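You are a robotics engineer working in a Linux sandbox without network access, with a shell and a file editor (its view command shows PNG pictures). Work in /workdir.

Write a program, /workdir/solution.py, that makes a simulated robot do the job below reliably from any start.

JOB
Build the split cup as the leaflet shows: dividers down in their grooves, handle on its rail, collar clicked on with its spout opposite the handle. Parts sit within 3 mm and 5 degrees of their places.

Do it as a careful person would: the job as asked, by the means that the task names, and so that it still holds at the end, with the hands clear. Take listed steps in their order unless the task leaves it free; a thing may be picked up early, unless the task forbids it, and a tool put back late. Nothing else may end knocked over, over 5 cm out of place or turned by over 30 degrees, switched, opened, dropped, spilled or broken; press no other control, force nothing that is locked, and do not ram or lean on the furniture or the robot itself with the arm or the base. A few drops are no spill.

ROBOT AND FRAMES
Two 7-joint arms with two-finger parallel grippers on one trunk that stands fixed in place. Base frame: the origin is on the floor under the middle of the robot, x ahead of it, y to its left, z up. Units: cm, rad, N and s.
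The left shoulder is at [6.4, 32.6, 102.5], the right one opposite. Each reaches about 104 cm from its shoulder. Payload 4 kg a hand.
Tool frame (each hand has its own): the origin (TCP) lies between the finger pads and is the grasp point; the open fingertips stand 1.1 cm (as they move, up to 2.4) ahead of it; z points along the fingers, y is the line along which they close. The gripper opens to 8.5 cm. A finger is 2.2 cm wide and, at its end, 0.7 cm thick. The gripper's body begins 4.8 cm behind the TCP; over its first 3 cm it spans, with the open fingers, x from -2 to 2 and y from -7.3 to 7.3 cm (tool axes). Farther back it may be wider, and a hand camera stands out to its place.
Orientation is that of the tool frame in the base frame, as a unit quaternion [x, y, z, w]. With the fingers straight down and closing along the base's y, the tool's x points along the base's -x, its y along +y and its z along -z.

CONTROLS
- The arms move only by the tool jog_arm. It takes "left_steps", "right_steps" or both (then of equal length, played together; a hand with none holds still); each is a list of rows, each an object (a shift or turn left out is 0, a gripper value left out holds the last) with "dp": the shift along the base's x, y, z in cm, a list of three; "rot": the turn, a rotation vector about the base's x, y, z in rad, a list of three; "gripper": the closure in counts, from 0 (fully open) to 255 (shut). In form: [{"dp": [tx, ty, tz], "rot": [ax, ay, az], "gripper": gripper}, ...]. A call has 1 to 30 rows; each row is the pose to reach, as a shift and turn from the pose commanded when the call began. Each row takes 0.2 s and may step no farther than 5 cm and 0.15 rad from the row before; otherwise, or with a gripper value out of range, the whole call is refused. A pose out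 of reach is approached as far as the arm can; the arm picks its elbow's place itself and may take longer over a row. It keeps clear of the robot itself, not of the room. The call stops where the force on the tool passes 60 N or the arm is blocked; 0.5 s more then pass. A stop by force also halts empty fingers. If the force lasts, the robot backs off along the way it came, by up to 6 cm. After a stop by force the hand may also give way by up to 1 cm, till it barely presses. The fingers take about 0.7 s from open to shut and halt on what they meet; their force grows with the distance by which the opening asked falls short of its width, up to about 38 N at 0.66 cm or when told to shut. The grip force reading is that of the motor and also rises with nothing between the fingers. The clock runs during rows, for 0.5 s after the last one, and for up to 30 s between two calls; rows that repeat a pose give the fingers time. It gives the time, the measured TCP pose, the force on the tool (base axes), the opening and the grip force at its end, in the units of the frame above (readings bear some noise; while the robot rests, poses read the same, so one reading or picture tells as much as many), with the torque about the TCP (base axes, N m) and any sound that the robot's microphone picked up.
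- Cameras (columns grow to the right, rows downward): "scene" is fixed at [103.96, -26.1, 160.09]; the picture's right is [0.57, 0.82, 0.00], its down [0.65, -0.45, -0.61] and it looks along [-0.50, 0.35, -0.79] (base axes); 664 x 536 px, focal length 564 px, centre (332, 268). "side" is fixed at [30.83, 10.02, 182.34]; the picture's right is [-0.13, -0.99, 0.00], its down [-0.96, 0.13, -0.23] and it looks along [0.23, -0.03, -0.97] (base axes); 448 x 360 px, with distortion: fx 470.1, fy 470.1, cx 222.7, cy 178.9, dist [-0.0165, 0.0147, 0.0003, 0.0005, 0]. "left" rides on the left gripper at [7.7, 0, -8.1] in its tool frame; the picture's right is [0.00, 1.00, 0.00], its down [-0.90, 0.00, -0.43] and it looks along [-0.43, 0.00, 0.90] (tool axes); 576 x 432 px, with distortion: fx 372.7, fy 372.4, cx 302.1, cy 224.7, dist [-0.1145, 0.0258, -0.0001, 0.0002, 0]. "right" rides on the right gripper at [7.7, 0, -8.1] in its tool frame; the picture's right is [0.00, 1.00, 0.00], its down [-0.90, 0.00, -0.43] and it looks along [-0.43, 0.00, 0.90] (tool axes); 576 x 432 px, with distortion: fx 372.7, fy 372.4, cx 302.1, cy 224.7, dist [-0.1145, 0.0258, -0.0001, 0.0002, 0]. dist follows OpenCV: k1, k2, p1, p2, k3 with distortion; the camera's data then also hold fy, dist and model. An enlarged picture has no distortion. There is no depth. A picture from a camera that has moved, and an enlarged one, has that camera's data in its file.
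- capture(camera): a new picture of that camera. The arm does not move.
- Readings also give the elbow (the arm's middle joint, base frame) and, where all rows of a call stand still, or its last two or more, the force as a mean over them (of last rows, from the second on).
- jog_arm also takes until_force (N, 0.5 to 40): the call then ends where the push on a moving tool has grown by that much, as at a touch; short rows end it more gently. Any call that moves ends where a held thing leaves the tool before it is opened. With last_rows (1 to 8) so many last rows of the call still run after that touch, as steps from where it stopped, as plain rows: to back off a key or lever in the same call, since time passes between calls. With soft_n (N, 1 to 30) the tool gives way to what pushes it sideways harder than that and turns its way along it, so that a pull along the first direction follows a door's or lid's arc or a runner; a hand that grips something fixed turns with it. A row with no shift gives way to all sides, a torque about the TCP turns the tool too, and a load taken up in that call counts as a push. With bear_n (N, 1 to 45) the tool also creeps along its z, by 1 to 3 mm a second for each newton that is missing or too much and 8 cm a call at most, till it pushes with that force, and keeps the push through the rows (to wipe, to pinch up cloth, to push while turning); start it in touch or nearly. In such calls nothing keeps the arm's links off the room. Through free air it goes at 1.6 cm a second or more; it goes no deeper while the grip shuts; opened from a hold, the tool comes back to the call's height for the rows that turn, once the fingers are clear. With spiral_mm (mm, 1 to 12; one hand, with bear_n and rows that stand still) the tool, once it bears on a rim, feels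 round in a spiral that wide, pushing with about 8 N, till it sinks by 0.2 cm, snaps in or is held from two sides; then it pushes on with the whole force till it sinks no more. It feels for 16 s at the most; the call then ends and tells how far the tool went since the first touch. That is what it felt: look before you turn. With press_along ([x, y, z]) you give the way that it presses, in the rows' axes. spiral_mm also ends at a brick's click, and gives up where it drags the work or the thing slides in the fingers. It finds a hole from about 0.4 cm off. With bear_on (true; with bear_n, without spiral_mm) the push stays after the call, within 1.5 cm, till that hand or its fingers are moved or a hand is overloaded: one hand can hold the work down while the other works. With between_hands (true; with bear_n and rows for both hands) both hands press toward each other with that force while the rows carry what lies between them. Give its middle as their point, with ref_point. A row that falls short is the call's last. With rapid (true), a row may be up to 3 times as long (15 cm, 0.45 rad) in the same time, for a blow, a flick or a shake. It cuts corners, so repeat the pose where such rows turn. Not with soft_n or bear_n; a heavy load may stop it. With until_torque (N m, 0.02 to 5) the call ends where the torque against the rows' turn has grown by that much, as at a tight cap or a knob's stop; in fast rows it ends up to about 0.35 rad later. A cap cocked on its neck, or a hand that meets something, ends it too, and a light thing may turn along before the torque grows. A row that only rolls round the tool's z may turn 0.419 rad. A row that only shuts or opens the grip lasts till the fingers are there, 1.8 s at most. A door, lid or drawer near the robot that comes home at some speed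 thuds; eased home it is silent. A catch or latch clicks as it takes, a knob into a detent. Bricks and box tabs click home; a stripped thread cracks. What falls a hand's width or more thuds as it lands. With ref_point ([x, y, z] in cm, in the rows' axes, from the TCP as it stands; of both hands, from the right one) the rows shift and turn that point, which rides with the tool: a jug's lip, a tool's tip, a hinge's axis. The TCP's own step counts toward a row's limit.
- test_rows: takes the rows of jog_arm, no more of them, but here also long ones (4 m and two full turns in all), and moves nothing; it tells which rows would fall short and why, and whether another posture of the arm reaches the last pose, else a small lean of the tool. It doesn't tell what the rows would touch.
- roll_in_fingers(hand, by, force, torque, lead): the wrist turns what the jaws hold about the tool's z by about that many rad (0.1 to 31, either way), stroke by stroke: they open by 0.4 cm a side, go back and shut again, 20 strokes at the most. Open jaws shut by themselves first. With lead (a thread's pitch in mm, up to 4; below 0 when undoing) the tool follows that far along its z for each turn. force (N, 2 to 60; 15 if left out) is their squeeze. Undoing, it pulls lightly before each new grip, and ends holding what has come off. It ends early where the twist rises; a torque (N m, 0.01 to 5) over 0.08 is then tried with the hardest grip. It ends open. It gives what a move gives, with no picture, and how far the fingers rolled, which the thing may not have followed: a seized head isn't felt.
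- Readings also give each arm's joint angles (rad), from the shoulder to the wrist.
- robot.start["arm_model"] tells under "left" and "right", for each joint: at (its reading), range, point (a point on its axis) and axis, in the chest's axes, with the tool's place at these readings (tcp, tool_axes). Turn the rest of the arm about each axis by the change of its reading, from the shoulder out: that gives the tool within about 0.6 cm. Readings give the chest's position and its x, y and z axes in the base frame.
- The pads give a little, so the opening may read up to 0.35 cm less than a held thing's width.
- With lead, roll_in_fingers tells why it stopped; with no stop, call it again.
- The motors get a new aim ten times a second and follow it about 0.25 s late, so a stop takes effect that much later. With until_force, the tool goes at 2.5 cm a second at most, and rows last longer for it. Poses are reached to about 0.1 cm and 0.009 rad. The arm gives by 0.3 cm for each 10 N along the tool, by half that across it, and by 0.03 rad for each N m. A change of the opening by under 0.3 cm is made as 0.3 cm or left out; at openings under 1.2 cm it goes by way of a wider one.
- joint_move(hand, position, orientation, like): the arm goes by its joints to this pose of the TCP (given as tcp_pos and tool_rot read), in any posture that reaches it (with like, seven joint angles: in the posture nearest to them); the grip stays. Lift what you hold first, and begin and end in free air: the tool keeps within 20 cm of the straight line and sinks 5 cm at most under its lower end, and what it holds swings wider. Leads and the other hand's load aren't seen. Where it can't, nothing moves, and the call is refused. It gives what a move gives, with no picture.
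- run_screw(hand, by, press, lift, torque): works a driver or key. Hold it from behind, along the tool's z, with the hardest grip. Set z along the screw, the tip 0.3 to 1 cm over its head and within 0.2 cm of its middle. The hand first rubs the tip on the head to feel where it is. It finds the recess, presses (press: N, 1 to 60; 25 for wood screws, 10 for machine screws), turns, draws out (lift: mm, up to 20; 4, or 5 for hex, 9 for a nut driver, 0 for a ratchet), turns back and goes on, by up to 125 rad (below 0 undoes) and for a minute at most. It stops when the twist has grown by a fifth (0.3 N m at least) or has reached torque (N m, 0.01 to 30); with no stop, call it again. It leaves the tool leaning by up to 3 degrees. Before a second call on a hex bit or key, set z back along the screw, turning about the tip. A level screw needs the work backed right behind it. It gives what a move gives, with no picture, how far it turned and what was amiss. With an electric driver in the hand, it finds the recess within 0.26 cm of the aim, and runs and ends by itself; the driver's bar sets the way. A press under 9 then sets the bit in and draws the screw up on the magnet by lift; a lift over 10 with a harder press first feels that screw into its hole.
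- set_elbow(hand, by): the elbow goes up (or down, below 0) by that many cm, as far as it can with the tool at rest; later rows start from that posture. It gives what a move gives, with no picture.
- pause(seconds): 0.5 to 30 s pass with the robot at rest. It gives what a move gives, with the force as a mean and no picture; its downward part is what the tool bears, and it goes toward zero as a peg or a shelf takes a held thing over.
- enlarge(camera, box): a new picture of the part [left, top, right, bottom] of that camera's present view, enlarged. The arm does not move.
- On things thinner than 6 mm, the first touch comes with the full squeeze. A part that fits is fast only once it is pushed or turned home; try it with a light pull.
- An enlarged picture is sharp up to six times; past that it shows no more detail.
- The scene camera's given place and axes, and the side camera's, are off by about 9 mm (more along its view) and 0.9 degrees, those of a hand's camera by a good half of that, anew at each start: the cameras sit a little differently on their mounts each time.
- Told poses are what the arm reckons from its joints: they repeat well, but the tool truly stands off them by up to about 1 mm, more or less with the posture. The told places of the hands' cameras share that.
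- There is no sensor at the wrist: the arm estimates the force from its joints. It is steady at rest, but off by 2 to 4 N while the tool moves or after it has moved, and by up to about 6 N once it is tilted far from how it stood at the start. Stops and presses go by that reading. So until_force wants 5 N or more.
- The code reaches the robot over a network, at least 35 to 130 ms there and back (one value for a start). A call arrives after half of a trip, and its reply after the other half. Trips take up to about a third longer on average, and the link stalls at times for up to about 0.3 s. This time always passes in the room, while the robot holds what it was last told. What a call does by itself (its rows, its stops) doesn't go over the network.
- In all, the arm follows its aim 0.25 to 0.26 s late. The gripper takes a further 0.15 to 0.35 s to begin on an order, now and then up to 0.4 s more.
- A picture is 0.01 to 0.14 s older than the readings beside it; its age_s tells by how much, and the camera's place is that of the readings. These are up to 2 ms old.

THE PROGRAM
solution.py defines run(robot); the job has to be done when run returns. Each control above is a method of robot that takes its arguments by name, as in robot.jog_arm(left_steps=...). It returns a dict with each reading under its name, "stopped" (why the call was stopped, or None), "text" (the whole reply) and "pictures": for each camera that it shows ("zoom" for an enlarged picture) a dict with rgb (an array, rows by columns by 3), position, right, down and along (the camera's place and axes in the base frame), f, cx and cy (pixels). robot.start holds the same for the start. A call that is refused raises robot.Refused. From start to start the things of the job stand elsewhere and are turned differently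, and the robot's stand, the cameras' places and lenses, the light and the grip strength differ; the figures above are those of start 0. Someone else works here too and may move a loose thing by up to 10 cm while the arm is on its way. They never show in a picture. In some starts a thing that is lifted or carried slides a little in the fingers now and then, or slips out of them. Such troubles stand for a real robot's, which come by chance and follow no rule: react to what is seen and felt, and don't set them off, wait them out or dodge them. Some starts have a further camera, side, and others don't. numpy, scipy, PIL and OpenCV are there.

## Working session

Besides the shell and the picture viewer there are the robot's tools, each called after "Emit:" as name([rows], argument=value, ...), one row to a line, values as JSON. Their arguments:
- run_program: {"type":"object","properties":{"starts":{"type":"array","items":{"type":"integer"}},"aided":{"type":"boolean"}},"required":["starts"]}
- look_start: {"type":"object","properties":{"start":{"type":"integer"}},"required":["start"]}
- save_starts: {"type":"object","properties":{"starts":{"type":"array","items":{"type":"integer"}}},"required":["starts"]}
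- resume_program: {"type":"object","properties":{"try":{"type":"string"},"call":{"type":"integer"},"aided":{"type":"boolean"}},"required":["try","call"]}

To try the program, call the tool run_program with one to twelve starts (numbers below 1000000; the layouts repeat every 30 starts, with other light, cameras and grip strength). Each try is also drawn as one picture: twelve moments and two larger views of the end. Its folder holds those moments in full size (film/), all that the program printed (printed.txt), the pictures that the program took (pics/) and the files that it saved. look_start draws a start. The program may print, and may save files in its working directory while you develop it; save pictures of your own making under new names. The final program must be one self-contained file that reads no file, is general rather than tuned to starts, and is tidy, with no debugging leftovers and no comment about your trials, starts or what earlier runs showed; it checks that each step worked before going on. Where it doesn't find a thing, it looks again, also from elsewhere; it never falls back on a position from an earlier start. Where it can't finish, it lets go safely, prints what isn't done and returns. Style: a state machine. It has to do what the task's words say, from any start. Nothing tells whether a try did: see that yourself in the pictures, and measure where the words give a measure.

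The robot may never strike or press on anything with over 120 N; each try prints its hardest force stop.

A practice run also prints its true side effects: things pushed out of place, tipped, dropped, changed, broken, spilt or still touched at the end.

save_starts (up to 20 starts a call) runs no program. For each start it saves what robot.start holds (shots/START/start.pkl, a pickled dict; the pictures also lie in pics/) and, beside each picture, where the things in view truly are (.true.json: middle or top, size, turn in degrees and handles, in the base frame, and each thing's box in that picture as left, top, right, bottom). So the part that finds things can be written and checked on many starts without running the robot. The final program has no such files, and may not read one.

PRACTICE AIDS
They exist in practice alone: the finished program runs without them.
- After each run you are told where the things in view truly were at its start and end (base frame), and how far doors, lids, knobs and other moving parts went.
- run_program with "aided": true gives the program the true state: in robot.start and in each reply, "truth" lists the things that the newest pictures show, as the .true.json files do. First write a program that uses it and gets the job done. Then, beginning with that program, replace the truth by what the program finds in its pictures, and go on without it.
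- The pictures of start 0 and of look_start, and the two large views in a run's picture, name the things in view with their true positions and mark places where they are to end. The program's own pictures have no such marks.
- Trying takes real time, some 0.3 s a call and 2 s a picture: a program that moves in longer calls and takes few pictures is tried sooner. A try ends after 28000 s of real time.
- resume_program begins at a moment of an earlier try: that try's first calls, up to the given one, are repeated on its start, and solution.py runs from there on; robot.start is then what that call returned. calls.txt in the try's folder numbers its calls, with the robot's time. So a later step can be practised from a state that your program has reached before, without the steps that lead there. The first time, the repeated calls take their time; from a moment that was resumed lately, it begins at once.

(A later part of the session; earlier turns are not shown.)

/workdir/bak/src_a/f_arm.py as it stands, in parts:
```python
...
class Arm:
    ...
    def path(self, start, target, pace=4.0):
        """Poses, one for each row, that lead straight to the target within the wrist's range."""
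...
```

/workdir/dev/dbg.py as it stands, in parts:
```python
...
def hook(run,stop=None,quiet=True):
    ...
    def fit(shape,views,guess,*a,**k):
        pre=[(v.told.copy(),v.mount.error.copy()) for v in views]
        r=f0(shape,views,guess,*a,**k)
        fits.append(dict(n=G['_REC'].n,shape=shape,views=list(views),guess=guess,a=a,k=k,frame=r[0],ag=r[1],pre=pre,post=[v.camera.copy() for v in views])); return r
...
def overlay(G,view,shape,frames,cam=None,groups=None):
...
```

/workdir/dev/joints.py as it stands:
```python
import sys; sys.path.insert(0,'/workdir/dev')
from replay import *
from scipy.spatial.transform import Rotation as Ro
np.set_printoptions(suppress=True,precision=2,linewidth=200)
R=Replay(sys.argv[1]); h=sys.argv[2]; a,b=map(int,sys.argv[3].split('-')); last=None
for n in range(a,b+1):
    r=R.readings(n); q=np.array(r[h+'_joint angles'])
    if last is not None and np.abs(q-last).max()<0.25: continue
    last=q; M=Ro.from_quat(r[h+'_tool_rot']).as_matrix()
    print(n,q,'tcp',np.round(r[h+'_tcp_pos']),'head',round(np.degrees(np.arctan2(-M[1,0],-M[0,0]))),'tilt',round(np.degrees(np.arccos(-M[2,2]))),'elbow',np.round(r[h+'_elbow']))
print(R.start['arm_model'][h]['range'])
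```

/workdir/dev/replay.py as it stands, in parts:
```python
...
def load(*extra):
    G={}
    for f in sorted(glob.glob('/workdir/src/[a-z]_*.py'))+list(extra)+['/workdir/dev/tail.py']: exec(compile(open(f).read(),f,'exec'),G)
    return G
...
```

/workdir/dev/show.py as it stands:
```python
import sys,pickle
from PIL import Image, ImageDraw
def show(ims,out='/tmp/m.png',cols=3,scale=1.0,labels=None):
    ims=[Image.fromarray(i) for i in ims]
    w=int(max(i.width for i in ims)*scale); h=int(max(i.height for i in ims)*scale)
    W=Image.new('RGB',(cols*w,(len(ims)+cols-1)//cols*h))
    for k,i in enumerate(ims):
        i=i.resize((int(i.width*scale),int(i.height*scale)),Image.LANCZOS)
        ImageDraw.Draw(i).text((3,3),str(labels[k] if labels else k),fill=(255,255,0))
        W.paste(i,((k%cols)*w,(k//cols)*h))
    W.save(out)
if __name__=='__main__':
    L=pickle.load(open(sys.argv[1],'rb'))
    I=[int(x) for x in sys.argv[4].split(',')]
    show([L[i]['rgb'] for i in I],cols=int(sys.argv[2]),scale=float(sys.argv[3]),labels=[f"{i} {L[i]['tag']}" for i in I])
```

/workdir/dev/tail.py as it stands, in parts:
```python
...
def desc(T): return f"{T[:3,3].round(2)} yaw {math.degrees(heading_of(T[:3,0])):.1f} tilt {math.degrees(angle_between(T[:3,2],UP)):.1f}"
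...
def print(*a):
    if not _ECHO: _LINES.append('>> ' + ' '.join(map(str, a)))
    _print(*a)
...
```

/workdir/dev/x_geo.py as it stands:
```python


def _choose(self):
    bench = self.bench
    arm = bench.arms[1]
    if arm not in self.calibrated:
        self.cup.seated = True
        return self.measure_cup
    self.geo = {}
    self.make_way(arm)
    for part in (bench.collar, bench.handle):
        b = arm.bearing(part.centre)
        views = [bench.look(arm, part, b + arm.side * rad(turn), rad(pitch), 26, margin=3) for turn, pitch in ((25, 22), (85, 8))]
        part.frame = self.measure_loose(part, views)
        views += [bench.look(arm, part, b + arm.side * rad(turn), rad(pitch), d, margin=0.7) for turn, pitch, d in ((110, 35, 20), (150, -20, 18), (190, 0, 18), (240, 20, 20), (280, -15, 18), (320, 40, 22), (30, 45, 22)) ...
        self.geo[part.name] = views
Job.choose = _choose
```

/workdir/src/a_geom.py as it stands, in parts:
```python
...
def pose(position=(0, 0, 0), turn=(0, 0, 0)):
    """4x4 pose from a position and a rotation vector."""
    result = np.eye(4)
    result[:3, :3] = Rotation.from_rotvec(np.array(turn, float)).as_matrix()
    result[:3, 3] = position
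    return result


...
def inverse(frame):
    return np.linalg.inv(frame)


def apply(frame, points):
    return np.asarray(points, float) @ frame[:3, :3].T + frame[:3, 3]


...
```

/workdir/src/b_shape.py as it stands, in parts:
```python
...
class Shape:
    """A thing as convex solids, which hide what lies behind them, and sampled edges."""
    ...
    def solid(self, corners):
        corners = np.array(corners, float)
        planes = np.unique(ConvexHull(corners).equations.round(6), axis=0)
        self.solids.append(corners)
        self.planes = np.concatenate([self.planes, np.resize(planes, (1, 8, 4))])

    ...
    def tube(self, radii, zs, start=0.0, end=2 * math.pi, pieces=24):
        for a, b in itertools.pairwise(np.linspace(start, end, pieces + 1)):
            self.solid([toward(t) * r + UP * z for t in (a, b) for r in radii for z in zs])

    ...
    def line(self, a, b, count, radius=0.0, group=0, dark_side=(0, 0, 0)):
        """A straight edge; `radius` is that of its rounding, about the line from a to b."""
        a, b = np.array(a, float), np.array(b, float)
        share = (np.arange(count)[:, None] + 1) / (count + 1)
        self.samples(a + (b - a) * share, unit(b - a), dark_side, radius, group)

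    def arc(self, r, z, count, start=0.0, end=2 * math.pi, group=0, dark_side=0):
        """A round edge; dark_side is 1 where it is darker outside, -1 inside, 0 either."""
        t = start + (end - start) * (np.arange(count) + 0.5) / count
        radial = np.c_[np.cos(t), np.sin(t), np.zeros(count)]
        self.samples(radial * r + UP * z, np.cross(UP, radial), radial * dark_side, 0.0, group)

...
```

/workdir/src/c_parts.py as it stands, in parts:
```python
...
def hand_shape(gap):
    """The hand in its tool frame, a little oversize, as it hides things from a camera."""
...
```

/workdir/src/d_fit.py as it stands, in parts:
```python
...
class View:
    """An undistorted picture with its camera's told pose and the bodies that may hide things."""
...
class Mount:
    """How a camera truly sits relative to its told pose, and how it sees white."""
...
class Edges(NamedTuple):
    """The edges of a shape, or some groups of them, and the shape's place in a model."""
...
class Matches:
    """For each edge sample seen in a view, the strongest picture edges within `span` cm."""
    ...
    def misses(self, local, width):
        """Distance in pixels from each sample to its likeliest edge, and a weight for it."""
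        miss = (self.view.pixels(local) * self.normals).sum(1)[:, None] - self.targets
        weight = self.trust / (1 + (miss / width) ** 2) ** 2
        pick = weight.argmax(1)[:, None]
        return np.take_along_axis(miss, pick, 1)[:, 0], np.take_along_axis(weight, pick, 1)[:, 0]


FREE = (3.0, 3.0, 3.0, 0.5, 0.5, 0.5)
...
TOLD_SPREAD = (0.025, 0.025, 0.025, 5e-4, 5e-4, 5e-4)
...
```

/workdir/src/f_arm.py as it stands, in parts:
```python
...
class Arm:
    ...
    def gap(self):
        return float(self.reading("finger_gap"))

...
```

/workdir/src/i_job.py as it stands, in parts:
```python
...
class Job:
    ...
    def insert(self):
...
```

```bash
cd /workdir && for r in 020_start2 020_start13; do grep -v -e coarse -e STATE -e view runs/$r/notes.txt | cut -c1-200; done; python3 dev/joints.py 020_start2 right 60-135; cat dev/geo_parts.py | head -60
```

```text
[16] rim 0.30374428629875183 [72.4 17.8 83. ] (array([-0.86, -0.  ,  0.51]), (28.304753689418497))
[16] table 74.5 edge 55.803698400433994 foot 76.403698400434
[40] mount left t [0.09 0.23 0.05] r [-0.24 -0.26 -0.07] 0.97 [71.35 17.62 75.94] yaw -87.4 tilt 0.0 <off [-0.03 -0.05 -0.01] -0.4 true tilt 0>
[40] table 75.93832458118716 edge 55.045585161001 foot 77.245585161001
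[64] mount right t [-0.07 -0.3  -1.78] r [ 0.05 -0.02  0.21] 0.95 [71.46 17.57 75.96] yaw -87.3 tilt 0.0 <off [ 0.09 -0.1   0.01] -0.3 true tilt 0>
[73] loose collar [(0.87)] [ 69.84 -15.22  76.52] yaw 91.6 tilt 0.0 <off [ 0.32 -0.25 -0.42] -0.4 true tilt 0>
[95]    ! test_rows ['right hand would fall short: row 9, 10, 11 (row 9: joint 7 at its end (1 is at the shoulder); short by 1.1 cm and 0.646 rad; another posture of the ar']
[96]    ! test_rows ['right hand would fall short: row 9, 10 (row 9: joint 7 at its end (1 is at the shoulder); short by 0.7 cm and 0.541 rad; another posture of the arm re']
[97]    ! test_rows ['right hand would fall short: row 9, 10 (row 9: joint 7 at its end (1 is at the shoulder); short by 1.6 cm and 0.646 rad; another posture of the arm re']
[98]    ! test_rows ['right hand would fall short: row 8, 9, 10 (row 8: joint 7 at its end (1 is at the shoulder); short by 0.4 cm and 0.122 rad; another posture of the arm']
[99]    ! test_rows ['right hand would fall short: row 9, 10 (row 9: joint 7 at its end (1 is at the shoulder); short by 1.6 cm and 0.646 rad; another posture of the arm re']
[100]    ! test_rows ['right hand would fall short: row 9, 10 (row 9: joint 7 at its end (1 is at the shoulder); short by 1.6 cm and 0.646 rad; another posture of the arm re']
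>> setback in _choose: no clear way for the right arm to [51.  3. 94.]
[113]    ! test_rows ['right hand would fall short: row 9, 10, 11 (row 9: joint 6, 7 at its end (1 is at the shoulder); short by 2.1 cm and 0.768 rad; another posture of the']
[114]    ! test_rows ['right hand would fall short: row 9, 10 (row 9: joint 7 at its end (1 is at the shoulder); short by 0.2 cm and 0.559 rad; another posture of the arm re']
[115]    ! test_rows ['right hand would fall short: row 9, 10 (row 9: joint 7 at its end (1 is at the shoulder); short by 1.0 cm and 0.681 rad; another posture of the arm re']
[116]    ! test_rows ['right hand would fall short: row 8, 9, 10 (row 8: joint 7 at its end (1 is at the shoulder); short by 0.4 cm and 0.157 rad; another posture of the arm']
[117]    ! test_rows ['right hand would fall short: row 9, 10 (row 9: joint 7 at its end (1 is at the shoulder); short by 1.0 cm and 0.681 rad; another posture of the arm re']
[118]    ! test_rows ['right hand would fall short: row 9, 10 (row 9: joint 7 at its end (1 is at the shoulder); short by 1.0 cm and 0.681 rad; another posture of the arm re']
>> setback in survey: no clear way for the right arm to [ 47.   3. 115.]
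[130]    ! test_rows ['right hand would fall short: row 9, 10, 11 (row 9: joint 6, 7 at its end (1 is at the shoulder); short by 2.6 cm and 0.89 rad; another posture of the ']
[131]    ! test_rows ['right hand would fall short: row 9, 10 (row 9: joint 7 at its end (1 is at the shoulder); short by 0.2 cm and 0.559 rad; another posture of the arm re']
[132]    ! test_rows ['right hand would fall short: row 9, 10 (row 9: joint 7 at its end (1 is at the shoulder); short by 1.0 cm and 0.681 rad; another posture of the arm re']
[133]    ! test_rows ['right hand would fall short: row 8, 9, 10 (row 8: joint 7 at its end (1 is at the shoulder); short by 0.4 cm and 0.157 rad; another posture of the arm']
[134]    ! test_rows ['right hand would fall short: row 9, 10 (row 9: joint 7 at its end (1 is at the shoulder); short by 1.0 cm and 0.681 rad; another posture of the arm re']
[135]    ! test_rows ['right hand would fall short: row 9, 10 (row 9: joint 7 at its end (1 is at the shoulder); short by 1.0 cm and 0.681 rad; another posture of the arm re']
>> setback in survey: no clear way for the right arm to [ 49.   6. 116.]
>> not done: teal divider, teal divider, pink divider, pink divider, handle, collar
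>> cpu 25
[16] rim 0.4055924117565155 [69.6  0.8 84. ] (array([-0.86, -0.  ,  0.51]), (28.184650468202808))
[16] table 75.5 edge 53.990335530166846 foot 76.99033553016685
[39] mount left t [ 0.08 -0.1   0.42] r [-0.08 -0.41  0.06] 0.96 [69.65  0.5  75.87] yaw -97.6 tilt 0.0 <off [-0.02  0.03 -0.08] -0.6 true tilt 0>
[39] table 75.87122154285126 edge 54.2082015244637 foot 77.2082015244637
[64] mount right t [-0.42  0.29 -0.15] r [-0.11 -0.14 -0.17] 0.96 [69.51  0.53 75.92] yaw -97.3 tilt 0.0 <off [-0.16  0.07 -0.03] -0.3 true tilt 0>
[73] loose collar [(0.88)] [ 62.11 -26.28  76.55] yaw 5.3 tilt 0.3 <off [ 0.08 -0.09 -0.39] 0.3 true tilt 0>
[95]    ! set_elbow ['right hand out of reach, approached as far as the arm can: row 1']
[101] loose handle [(0.19), (0.2), (0.98), (0.28)] [59.19 -6.88 76.74] yaw -98.0 tilt 0.2 <off [ 0.06  0.15 -0.16] 0.0 true tilt 0>
[102]    ! test_rows ['right hand would fall short: row 9, 10 (row 9: joint 6, 7 at its end (1 is at the shoulder); short by 0.3 cm and 0.105 rad; another posture of the arm']
[103]    ! test_rows ['right hand would fall short: row 9, 10 (row 9: joint 6, 7 at its end (1 is at the shoulder); short by 0.1 cm and 0.314 rad; another posture of the arm']
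[104]    ! test_rows ['right hand would fall short: row 9, 10 (row 9: joint 6, 7 at its end (1 is at the shoulder); short by 0.5 cm and 0.384 rad; another posture of the arm']
[105]    ! test_rows ['right hand would fall short: row 9, 10 (row 9: joint 6, 7 at its end (1 is at the shoulder); short by 1.1 cm and 0.471 rad; another posture of the arm']
[106]    ! test_rows ['right hand would fall short: row 9, 10 (row 9: joint 6, 7 at its end (1 is at the shoulder); short by 0.5 cm and 0.384 rad; another posture of the arm']
[107]    ! test_rows ['right hand would fall short: row 9, 10 (row 9: joint 6, 7 at its end (1 is at the shoulder); short by 0.5 cm and 0.384 rad; another posture of the arm']
>> setback in _choose: no clear way for the right arm to [58. -2. 88.]
[109]    ! test_rows ['left hand would fall short: row 3 (row 3: the arm would meet the other arm; short by 5.0 cm and 0.122 rad; no clear posture reaches the last pose from']
[110]    ! test_rows ['left hand would fall short: row 4, 5 (row 4: the arm would meet the other arm; short by 5.0 cm and 0.122 rad; no clear posture reaches the last pose f']
[111]    ! test_rows ['left hand would fall short: row 4, 5 (row 4: the arm would meet the other arm; short by 5.0 cm and 0.122 rad; no clear posture reaches the last pose f']
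[112]    ! test_rows ['left hand would fall short: row 4, 5 (row 4: the arm would meet the other arm; short by 5.0 cm and 0.122 rad; no clear posture reaches the last pose f']
[113]    ! test_rows ['left hand would fall short: row 7, 8 (row 7: the arm would meet the other arm; short by 4.6 cm and 0.035 rad; no clear posture reaches the last pose f']
[114]    ! test_rows ['left hand would fall short: row 7, 8 (row 7: the arm would meet the other arm; short by 4.3 cm and 0.035 rad; no clear posture reaches the last pose f']
>> setback in survey: no clear way for the left arm to [ 47.  -3. 115.]
[116]    ! test_rows ['left hand would fall short: row 3 (row 3: the arm would meet the other arm; short by 10.1 cm and 0.244 rad; no clear posture reaches the last pose fro']
[117]    ! test_rows ['left hand would fall short: row 4, 5 (row 4: the arm would meet the other arm; short by 10.1 cm and 0.244 rad; no clear posture reaches the last pose ']
[118]    ! test_rows ['left hand would fall short: row 4, 5 (row 4: the arm would meet the other arm; short by 10.1 cm and 0.244 rad; no clear posture reaches the last pose ']
[119]    ! test_rows ['left hand would fall short: row 4, 5 (row 4: the arm would meet the other arm; short by 10.1 cm and 0.244 rad; no clear posture reaches the last pose ']
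[120]    ! test_rows ['left hand would fall short: row 7, 8 (row 7: the arm would meet the other arm; short by 8.9 cm and 0.07 rad; no clear posture reaches the last pose fr']
[121]    ! test_rows ['left hand would fall short: row 7, 8 (row 7: the arm would meet the other arm; short by 8.1 cm and 0.052 rad; no clear posture reaches the last pose f']
>> setback in survey: no clear way for the left arm to [ 49.  -6. 116.]
>> not done: teal divider, teal divider, pink divider, pink divider, handle, collar
>> cpu 25
60 [ 0.4   1.09 -0.08  0.57 -0.39  1.22 -2.04] tcp [71. 10. 93.] head 83 tilt 30 elbow [ 40. -19. 122.]
68 [ 0.17  0.75 -0.45  1.18  0.28  0.97  0.18] tcp [66. -5. 95.] head -136 tilt 18 elbow [ 34. -29. 133.]
69 [-0.02  0.7  -0.78  1.54  0.93  0.95  1.92] tcp [ 62. -14.  93.] head -8 tilt 22 elbow [ 33. -34. 135.]
72 [ 0.26  1.03 -0.56  0.61  0.61  1.6   1.38] tcp [ 68. -11.  94.] head -68 tilt 8 elbow [ 41. -24. 124.]
78 [-0.18  0.83 -0.59  1.42  0.34  0.71  0.4 ] tcp [ 67. -18.  86.] head -133 tilt 20 elbow [ 36. -39. 131.]
81 [ 0.18  1.   -0.28  0.83  0.24  1.34 -0.28] tcp [ 69. -15.  87.] head -173 tilt 0 elbow [ 41. -27. 125.]
84 [ 0.14  1.09 -0.13  0.57 -0.04  1.54 -1.23] tcp [ 71. -16.  89.] head 121 tilt 10 elbow [ 43. -28. 122.]
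87 [ 0.46  1.11  0.1   0.59  0.16  1.51 -1.89] tcp [ 69. -12.  87.] head 96 tilt 15 elbow [ 40. -17. 121.]
90 [-0.47  0.78 -0.55  1.7  -0.55  0.46 -1.57] tcp [ 65. -22.  88.] head 57 tilt 40 elbow [ 32. -47. 133.]
93 [ 0.61  0.67 -0.07  1.94 -1.51 -0.62 -2.34] tcp [ 60. -12.  87.] head -14 tilt 45 elbow [ 28. -19. 136.]
101 [ 0.58  0.54 -0.11  1.9  -1.75 -0.65 -2.06] tcp [ 60. -12.  93.] head -14 tilt 45 elbow [ 24. -22. 139.]
[[-3.05433, 3.05433], [-2.19911, 2.19911], [-3.05433, 3.05433], [0.03491, 2.53073], [-3.05433, 3.05433], [-2.04204, 2.04204], [-3.05433, 3.05433]]
exec(open('/workdir/dev/lib.py').read())
def handle(x0=-.45,xb=.52,cy=1.05,ly=.76,x1=3.75,hx=2.75,hz0=.9,hz1=4.1,lz0=0.,lz1=5.,H=5.,oy=.35,sy=.75,s0=-.2,s1=.2,r=.12,rc=.04):
    s=Shape((0,-1,1),True)
    for k in(1,-1):
        s.box((x0,s1),(k*sy,k*cy),(0,H)); s.box((x0,s0),(k*oy,k*sy),(0,H))
    s.box((s1,xb),(-cy,cy),(0,H))
    for xs,zs in(((xb,x1-r),(lz0+r,hz0-r)),((xb,x1-r),(hz1+r,lz1-r)),((hx+r,x1-r),(lz0+r,lz1-r))): s.box(xs,(-ly+r,ly-r),zs)
    s.prism([(x,y,0) for x,y in((x0,oy),(x0,cy),(xb,cy),(xb,-cy),(x0,-cy),(x0,-oy),(s0,-oy),(s0,-sy),(s1,-sy),(s1,sy),(s0,sy),(s0,oy))],np.array([0,0,H]),(3,4,8,4,3,1,1,1,5,1,1,1),0)
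    s.prism([(x,-ly+r,z) for x,z in((xb,lz0+r),(x1-r,lz0+r),(x1-r,lz1-r),(xb,lz1-r),(xb,hz1+r),(hx+r,hz1+r),(hx+r,hz0-r),(xb,hz0-r))],np.array([0,2*(ly-r),0]),(10,14,10,0,6,8,6,0),r)
    return s
def divider(w=4.0,tw=1.3,hs=8.0,H=10.6,t=.12,ch=(-1,0,1)):
    s=Shape(ch,True); s.box((-w,w),(-t,t),(0,hs)); s.box((-tw,tw),(-t,t),(hs,H))
    for y in(-t,t):
        for k in(1,-1):
            s.line((k*w,y,.3),(k*w,y,hs),18); s.line((k*w,y,hs),(k*tw,y,hs),7); s.line((k*tw,y,hs),(k*tw,y,H-.3),7)
            s.line((k*w,y,0),(k*2.2,y,0),3)
        s.line((-tw+.3,y,H),(tw-.3,y,H),7)
    return s
def collar(ri=4.15,ro=4.5,rs=4.85,rsi=4.55,zs=1.1,zl=1.0,H=2.6,a0=.62,bx=4.1,by=2.65,tx=6.75,ty=.72,tz=2.6,bz=1.3,lz=2.1,iy=.6,fz=1.3):
    s=Shape((1,0,0))
    s.tube((rsi,rs),(0,zs)); s.tube((ri,ro),(zl,H),a0,2*math.pi-a0,20); s.tube((ri,ro),(zl,fz),-a0,a0,4)
    s.solid([(ri,y,z) for y in(-2.2,2.2) for z in(bz-.2,fz)]+[(tx,y,z) for y in(-ty,ty) for z in(lz-.1,lz+.1)])
    for k in(1,-1):
        s.solid([(bx,k*y,z) for y in(by-.4,by) for z in(bz,H)]+[(tx,k*y,z) for y in(iy,ty) for z in(lz,tz)])
        s.line((bx,k*by,H),(tx,k*ty,tz),12,group=2); s.line((bx,k*by,bz),(tx,k*ty,lz),8,group=2)
    s.line((tx,-ty,lz),(tx,ty,lz),5,group=2)
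    s.arc(ri,H,60,a0,2*math.pi-a0,group=1); s.arc(ro,H,60,a0,2*math.pi-a0,group=1)
    s.arc(rs,0,60,dark_side=-1); s.arc(rs,zs,50,a0,2*math.pi-a0,group=1); s.arc(rsi,0,60,dark_side=1); s.arc(ri,zl,60,group=1)
    return s
if __name__=='__main__':
    L=pickle.load(open(f'/workdir/runs/008_start27/log.pkl','rb'))
    mr=Mount(); mr.error=pickle.load(open('/tmp/mr27.pkl','rb')); ml=Mount(); ml.error=pickle.load(open('/tmp/ml27.pkl','rb'))
    V=[View(p,mr,fing(p)) for p in L if p['tag']=='handle']
    best=None
    for y in(-151,29):
        T0=pose((56.5,-1.3,76.9),(0,0,rad(y)))@shift(-1.65)
        T,a=fit(handle(),V,T0,(1,1,.02,1e-4,1e-4,.05),spans=(.8,.5,.3,.2,.1),mount=None); print(y,desc(T0),desc(T),a)
        if best is None or a>best[1]: best=(T,a)
    SH=dict(views=V,T=best[0],spread=(1,1,.003,1e-4,1e-4,.05),mount=mr)
    ph=refine(handle,defaults(handle),[SH],['x0','xb','cy','ly','x1','hx','hz0','hz1','lz0','lz1','oy','sy','s0','s1'],spans=(.25,.2,.15,.12,.1,.08,.06,.06))
    print(desc(SH['T']),mdesc(mr))
    for v in V: v.play=v.last_play
    ims=[overlay(V[i],[(handle(**ph),SH['T'])],1.1) for i in(0,2,5)]
    V=[View(p,mr,fing(p)) for p in L if p['tag']=='collar']
    T0=pose((60.1,-15.1,76.9),(0,0,rad(100)))@shift(-.95)
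    T1=pose((60.1,-15.1,76.9),(0,0,rad(-80)))@shift(-.95)
    R=[fit(collar(),V,t,(1,1,.003,1e-4,1e-4,.02),spans=(.5,.3,.2,.1)) for t in(T0,T1)]; print([(desc(t),a) for t,a in R])
    SC=dict(views=V,T=max(R,key=lambda r:r[1])[0],spread=(1,1,.003,1e-4,1e-4,.05))
    pc=refine(collar,defaults(collar),[SC],['ri','ro','rs','rsi','zs','zl','H','by','tx','ty','tz','bz','lz'],spans=(.3,.25,.2,.15,.12,.1,.08,.08))
    print(desc(SC['T']))
    for v in V: v.play=v.last_play
    ims+=[overlay(V[i],[(collar(**pc),SC['T'])],1.1) for i in(0,2,4)]
    for n,w,ch,c in(('wide teal divider',4.0,(-1,0,1),(50.9,31.2)),('narrow pink divider',3.1,(1,-2,1),(51.1,42.8))):
        V=[View(p,ml,fing(p)) for p in L if p['tag']==n]
        T,a=fit(divider(w,ch=ch),V,pose((*c,76.9),(0,0,rad(-91))),(1,1,.003,.02,1e-3,.05)); 
        S=dict(views=V,T=T,spread=(1,1,.003,.02,1e-3,.05))
        pd=refine(divider,{**defaults(divider),'w':w,'ch':ch},[S],['w','tw','hs','H','t'],spans=(.3,.25,.2,.15,.12,.1,.08)); print(desc(S['T']))
        ims.append(overlay(V[0],[(divider(**pd),S['T'])],1.1))
    show(ims,cols=3)
```

```bash
cd /workdir && cat > /tmp/geo_dump.py <<'E'
import sys; sys.path.insert(0,'/workdir/dev')
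import replay, dbg, pickle
_l=replay.load; dbg.load=lambda: _l('/workdir/dev/x_geo.py')
out={}
for run,stop in(('020_start2',96),('020_start13',102)):
    G,f=dbg.hook(run,stop); J=G['job']
    out[run]=dict(frame=J.bench.collar.frame,err=J.bench.arms[1].mount.error,table=J.bench.table,views=[dict(told=v.told,rgb=v.rgb.astype('uint8'),f=v.f,centre=v.centre,hands=[(b[1]) for b in v.blockers[:2]]) for v in J.geo['grey' if 0 else 'collar']],truth=G['_REC'].truth['grey spout collar'])
    print(run,len(out[run]['views']),out[run]['truth'])
pickle.dump(out,open('/workdir/dev/collar_views.pkl','wb'))
E
python3 /tmp/geo_dump.py
cat > dev/geo2.py <<'E'
import sys; sys.path.insert(0,'/workdir/dev')
from replay import *
from show import show
import dbg,inspect
G=load(); globals().update({k:v for k,v in G.items() if not k.startswith('_') and k not in('print','run')})
from scipy.optimize import least_squares
def collar(inner=4.145,outer=4.47,skirt=1.11,top=2.52,so=4.95,si=4.58,by=2.67,tx=6.89,ty=.76,lz=2.07,bz=1.11,st=1.11,tz=2.52):
    shape = Shape((1, 0, 0)); gap = (0.62, 2 * math.pi - 0.62)
    shape.tube((si,so), (0, st)); shape.tube((inner, outer), (skirt, top), *gap, 20); shape.tube((inner, outer), (skirt, 1.3), -gap[0], gap[0], 4)
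    shape.solid([(inner, y, z) for y in (-2.2, 2.2) for z in (0.95, 1.3)] + [(tx, y, z) for y in (-ty, ty) for z in (lz-.07, lz+.1)])
    for k in (1, -1):
        shape.solid([(4.1, k * y, z) for y in (by-.4, by) for z in (bz, top)] + [(tx, k * y, z) for y in (ty-.16, ty) for z in (lz, tz)])
        shape.line((4.1, k * by, top), (tx, k * ty, tz), 14, group=1)
        shape.line((4.1, k * by, bz), (tx, k * ty, lz), 8, group=1)
    shape.line((tx, -ty, lz), (tx, ty, lz), 5, group=1)
    shape.arc(inner, top, 60, *gap); shape.arc(outer, top, 60, *gap); shape.arc(inner, skirt, 50)
    shape.arc(so, 0, 60, dark_side=-1); shape.arc(si, 0, 60, dark_side=1); shape.arc(so, st, 60,*gap)
    return shape
D=pickle.load(open('/workdir/dev/collar_views.pkl','rb')); S=[]
for run,d in D.items():
    m=Mount(); m.error=d['err']; V=[]
    for v in d['views']:
        w=View.__new__(View); w.told=v['told']; w.rgb=v['rgb'].astype(np.float32); w.f=v['f']; w.centre=v['centre']; w.mount=m; w.play=np.zeros(6); w.looseness=1; w.layers={}; w.blockers=[(hand_shape(8.52),h) for h in v['hands']]; V.append(w)
    T,a=fit([Edges(collar())],V,d['frame'],FREE,(.6,.4,.2,.1)); print(desc(T),a,d['table']); S.append([V,T])
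P={k:v.default for k,v in inspect.signature(collar).parameters.items()}; K=list(P); p=np.array(list(P.values()))
for span in(.25,.2,.15,.12,.1,.08):
    sh=collar(*p); J=np.array([(collar(*(p+np.eye(len(p))[i]*.01)).points-sh.points)/.01 for i in range(len(p))])
    M=[]
    for s,(V,T) in enumerate(S):
        for v in V:
            m=Matches(Edges(sh),T,v,span); M.append((s,m,cdist(m.points,sh.points).argmin(1)))
    def res(x,W=None):
        dp=x[:len(p)]; pts=sh.points+np.tensordot(dp,J,1); out=[dp/.3]; ws=[]
        for k,(s,m,i) in enumerate(M):
            d=x[len(p)+6*s:][:6]; pl=x[len(p)+12+6*k:][:6]; v=m.view
            cam=v.told@v.mount.error@pose(pl[:3],pl[3:])
            miss,w=m.misses(apply(inverse(cam)@S[s][1]@pose(d[:3],d[3:]),pts[i]),max(1.2,.3*span*m.scale)); ws.append(w)
            if W is not None: out+=[np.clip(miss,-30,30)*np.sqrt(W[k]),pl/np.array(TOLD_SPREAD)]
        return ws if W is None else np.concatenate(out)
    x=np.zeros(len(p)+12+6*len(M))
    for it in range(2):
        W=res(x); x=least_squares(res,x,args=(W,),max_nfev=3,x_scale='jac').x
    p=p+x[:len(p)]
    for s in(0,1): d=x[len(p)+6*s:][:6]; S[s][1]=S[s][1]@pose(d[:3],d[3:])
    print(span,dict(zip(K,p.round(3).tolist())),[desc(s[1]) for s in S])
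V,T=S[1]; sh=collar(*p)
show([dbg.overlay(G,V[i],[Edges(sh)],[T]) for i in(2,3,4,5,7,8)],cols=3)
E
time python3 dev/geo2.py
```

```text
end
020_start2 9 [{'name': 'grey spout collar', 'centre': [69.5, -14.0, 78.2], 'size': [11.6, 9.7, 2.6], 'yaw': -88.0, 'tilt': 0, 'foot_top_z': [76.9, 79.5]}]
end
020_start13 9 [{'name': 'grey spout collar', 'centre': [63.0, -26.1, 78.2], 'size': [11.6, 9.7, 2.6], 'yaw': -175.0, 'tilt': 0, 'foot_top_z': [76.9, 79.5]}]
[ 69.68 -15.09  76.67] yaw 91.8 tilt 0.6 0.7329450915141431 75.96103221297408
[ 61.98 -26.15  76.68] yaw 5.3 tilt 0.5 0.807324178110695 75.92425688598371
0.25 {'inner': 4.145, 'outer': 4.473, 'skirt': 1.111, 'top': 2.527, 'so': 4.95, 'si': 4.594, 'by': 2.67, 'tx': 6.888, 'ty': 0.759, 'lz': 2.074, 'bz': 1.11, 'st': 1.106, 'tz': 2.54} ['[ 69.68 -15.09  76.68] yaw 91.9 tilt 0.6', '[ 61.98 -26.15  76.69] yaw 5.3 tilt 0.5']
0.2 {'inner': 4.145, 'outer': 4.477, 'skirt': 1.113, 'top': 2.534, 'so': 4.949, 'si': 4.608, 'by': 2.671, 'tx': 6.886, 'ty': 0.76, 'lz': 2.077, 'bz': 1.108, 'st': 1.099, 'tz': 2.561} ['[ 69.68 -15.09  76.68] yaw 92.0 tilt 0.6', '[ 61.98 -26.14  76.69] yaw 5.3 tilt 0.5']
0.15 {'inner': 4.144, 'outer': 4.481, 'skirt': 1.117, 'top': 2.539, 'so': 4.949, 'si': 4.618, 'by': 2.672, 'tx': 6.885, 'ty': 0.762, 'lz': 2.08, 'bz': 1.093, 'st': 1.091, 'tz': 2.586} ['[ 69.67 -15.09  76.68] yaw 92.1 tilt 0.6', '[ 61.97 -26.14  76.7 ] yaw 5.2 tilt 0.5']
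0.12 {'inner': 4.144, 'outer': 4.482, 'skirt': 1.126, 'top': 2.542, 'so': 4.95, 'si': 4.626, 'by': 2.674, 'tx': 6.881, 'ty': 0.758, 'lz': 2.082, 'bz': 1.062, 'st': 1.085, 'tz': 2.604} ['[ 69.67 -15.09  76.69] yaw 92.1 tilt 0.7', '[ 61.97 -26.14  76.7 ] yaw 5.2 tilt 0.5']
0.1 {'inner': 4.143, 'outer': 4.482, 'skirt': 1.132, 'top': 2.544, 'so': 4.951, 'si': 4.63, 'by': 2.675, 'tx': 6.877, 'ty': 0.753, 'lz': 2.077, 'bz': 1.029, 'st': 1.075, 'tz': 2.607} ['[ 69.66 -15.09  76.69] yaw 92.1 tilt 0.8', '[ 61.97 -26.14  76.71] yaw 5.1 tilt 0.5']
0.08 {'inner': 4.142, 'outer': 4.482, 'skirt': 1.139, 'top': 2.544, 'so': 4.953, 'si': 4.632, 'by': 2.676, 'tx': 6.872, 'ty': 0.747, 'lz': 2.07, 'bz': 0.992, 'st': 1.064, 'tz': 2.604} ['[ 69.66 -15.09  76.7 ] yaw 92.1 tilt 0.9', '[ 61.97 -26.14  76.71] yaw 5.1 tilt 0.6']
real	0m13.795s
user	0m20.675s
sys	0m0.399s
```

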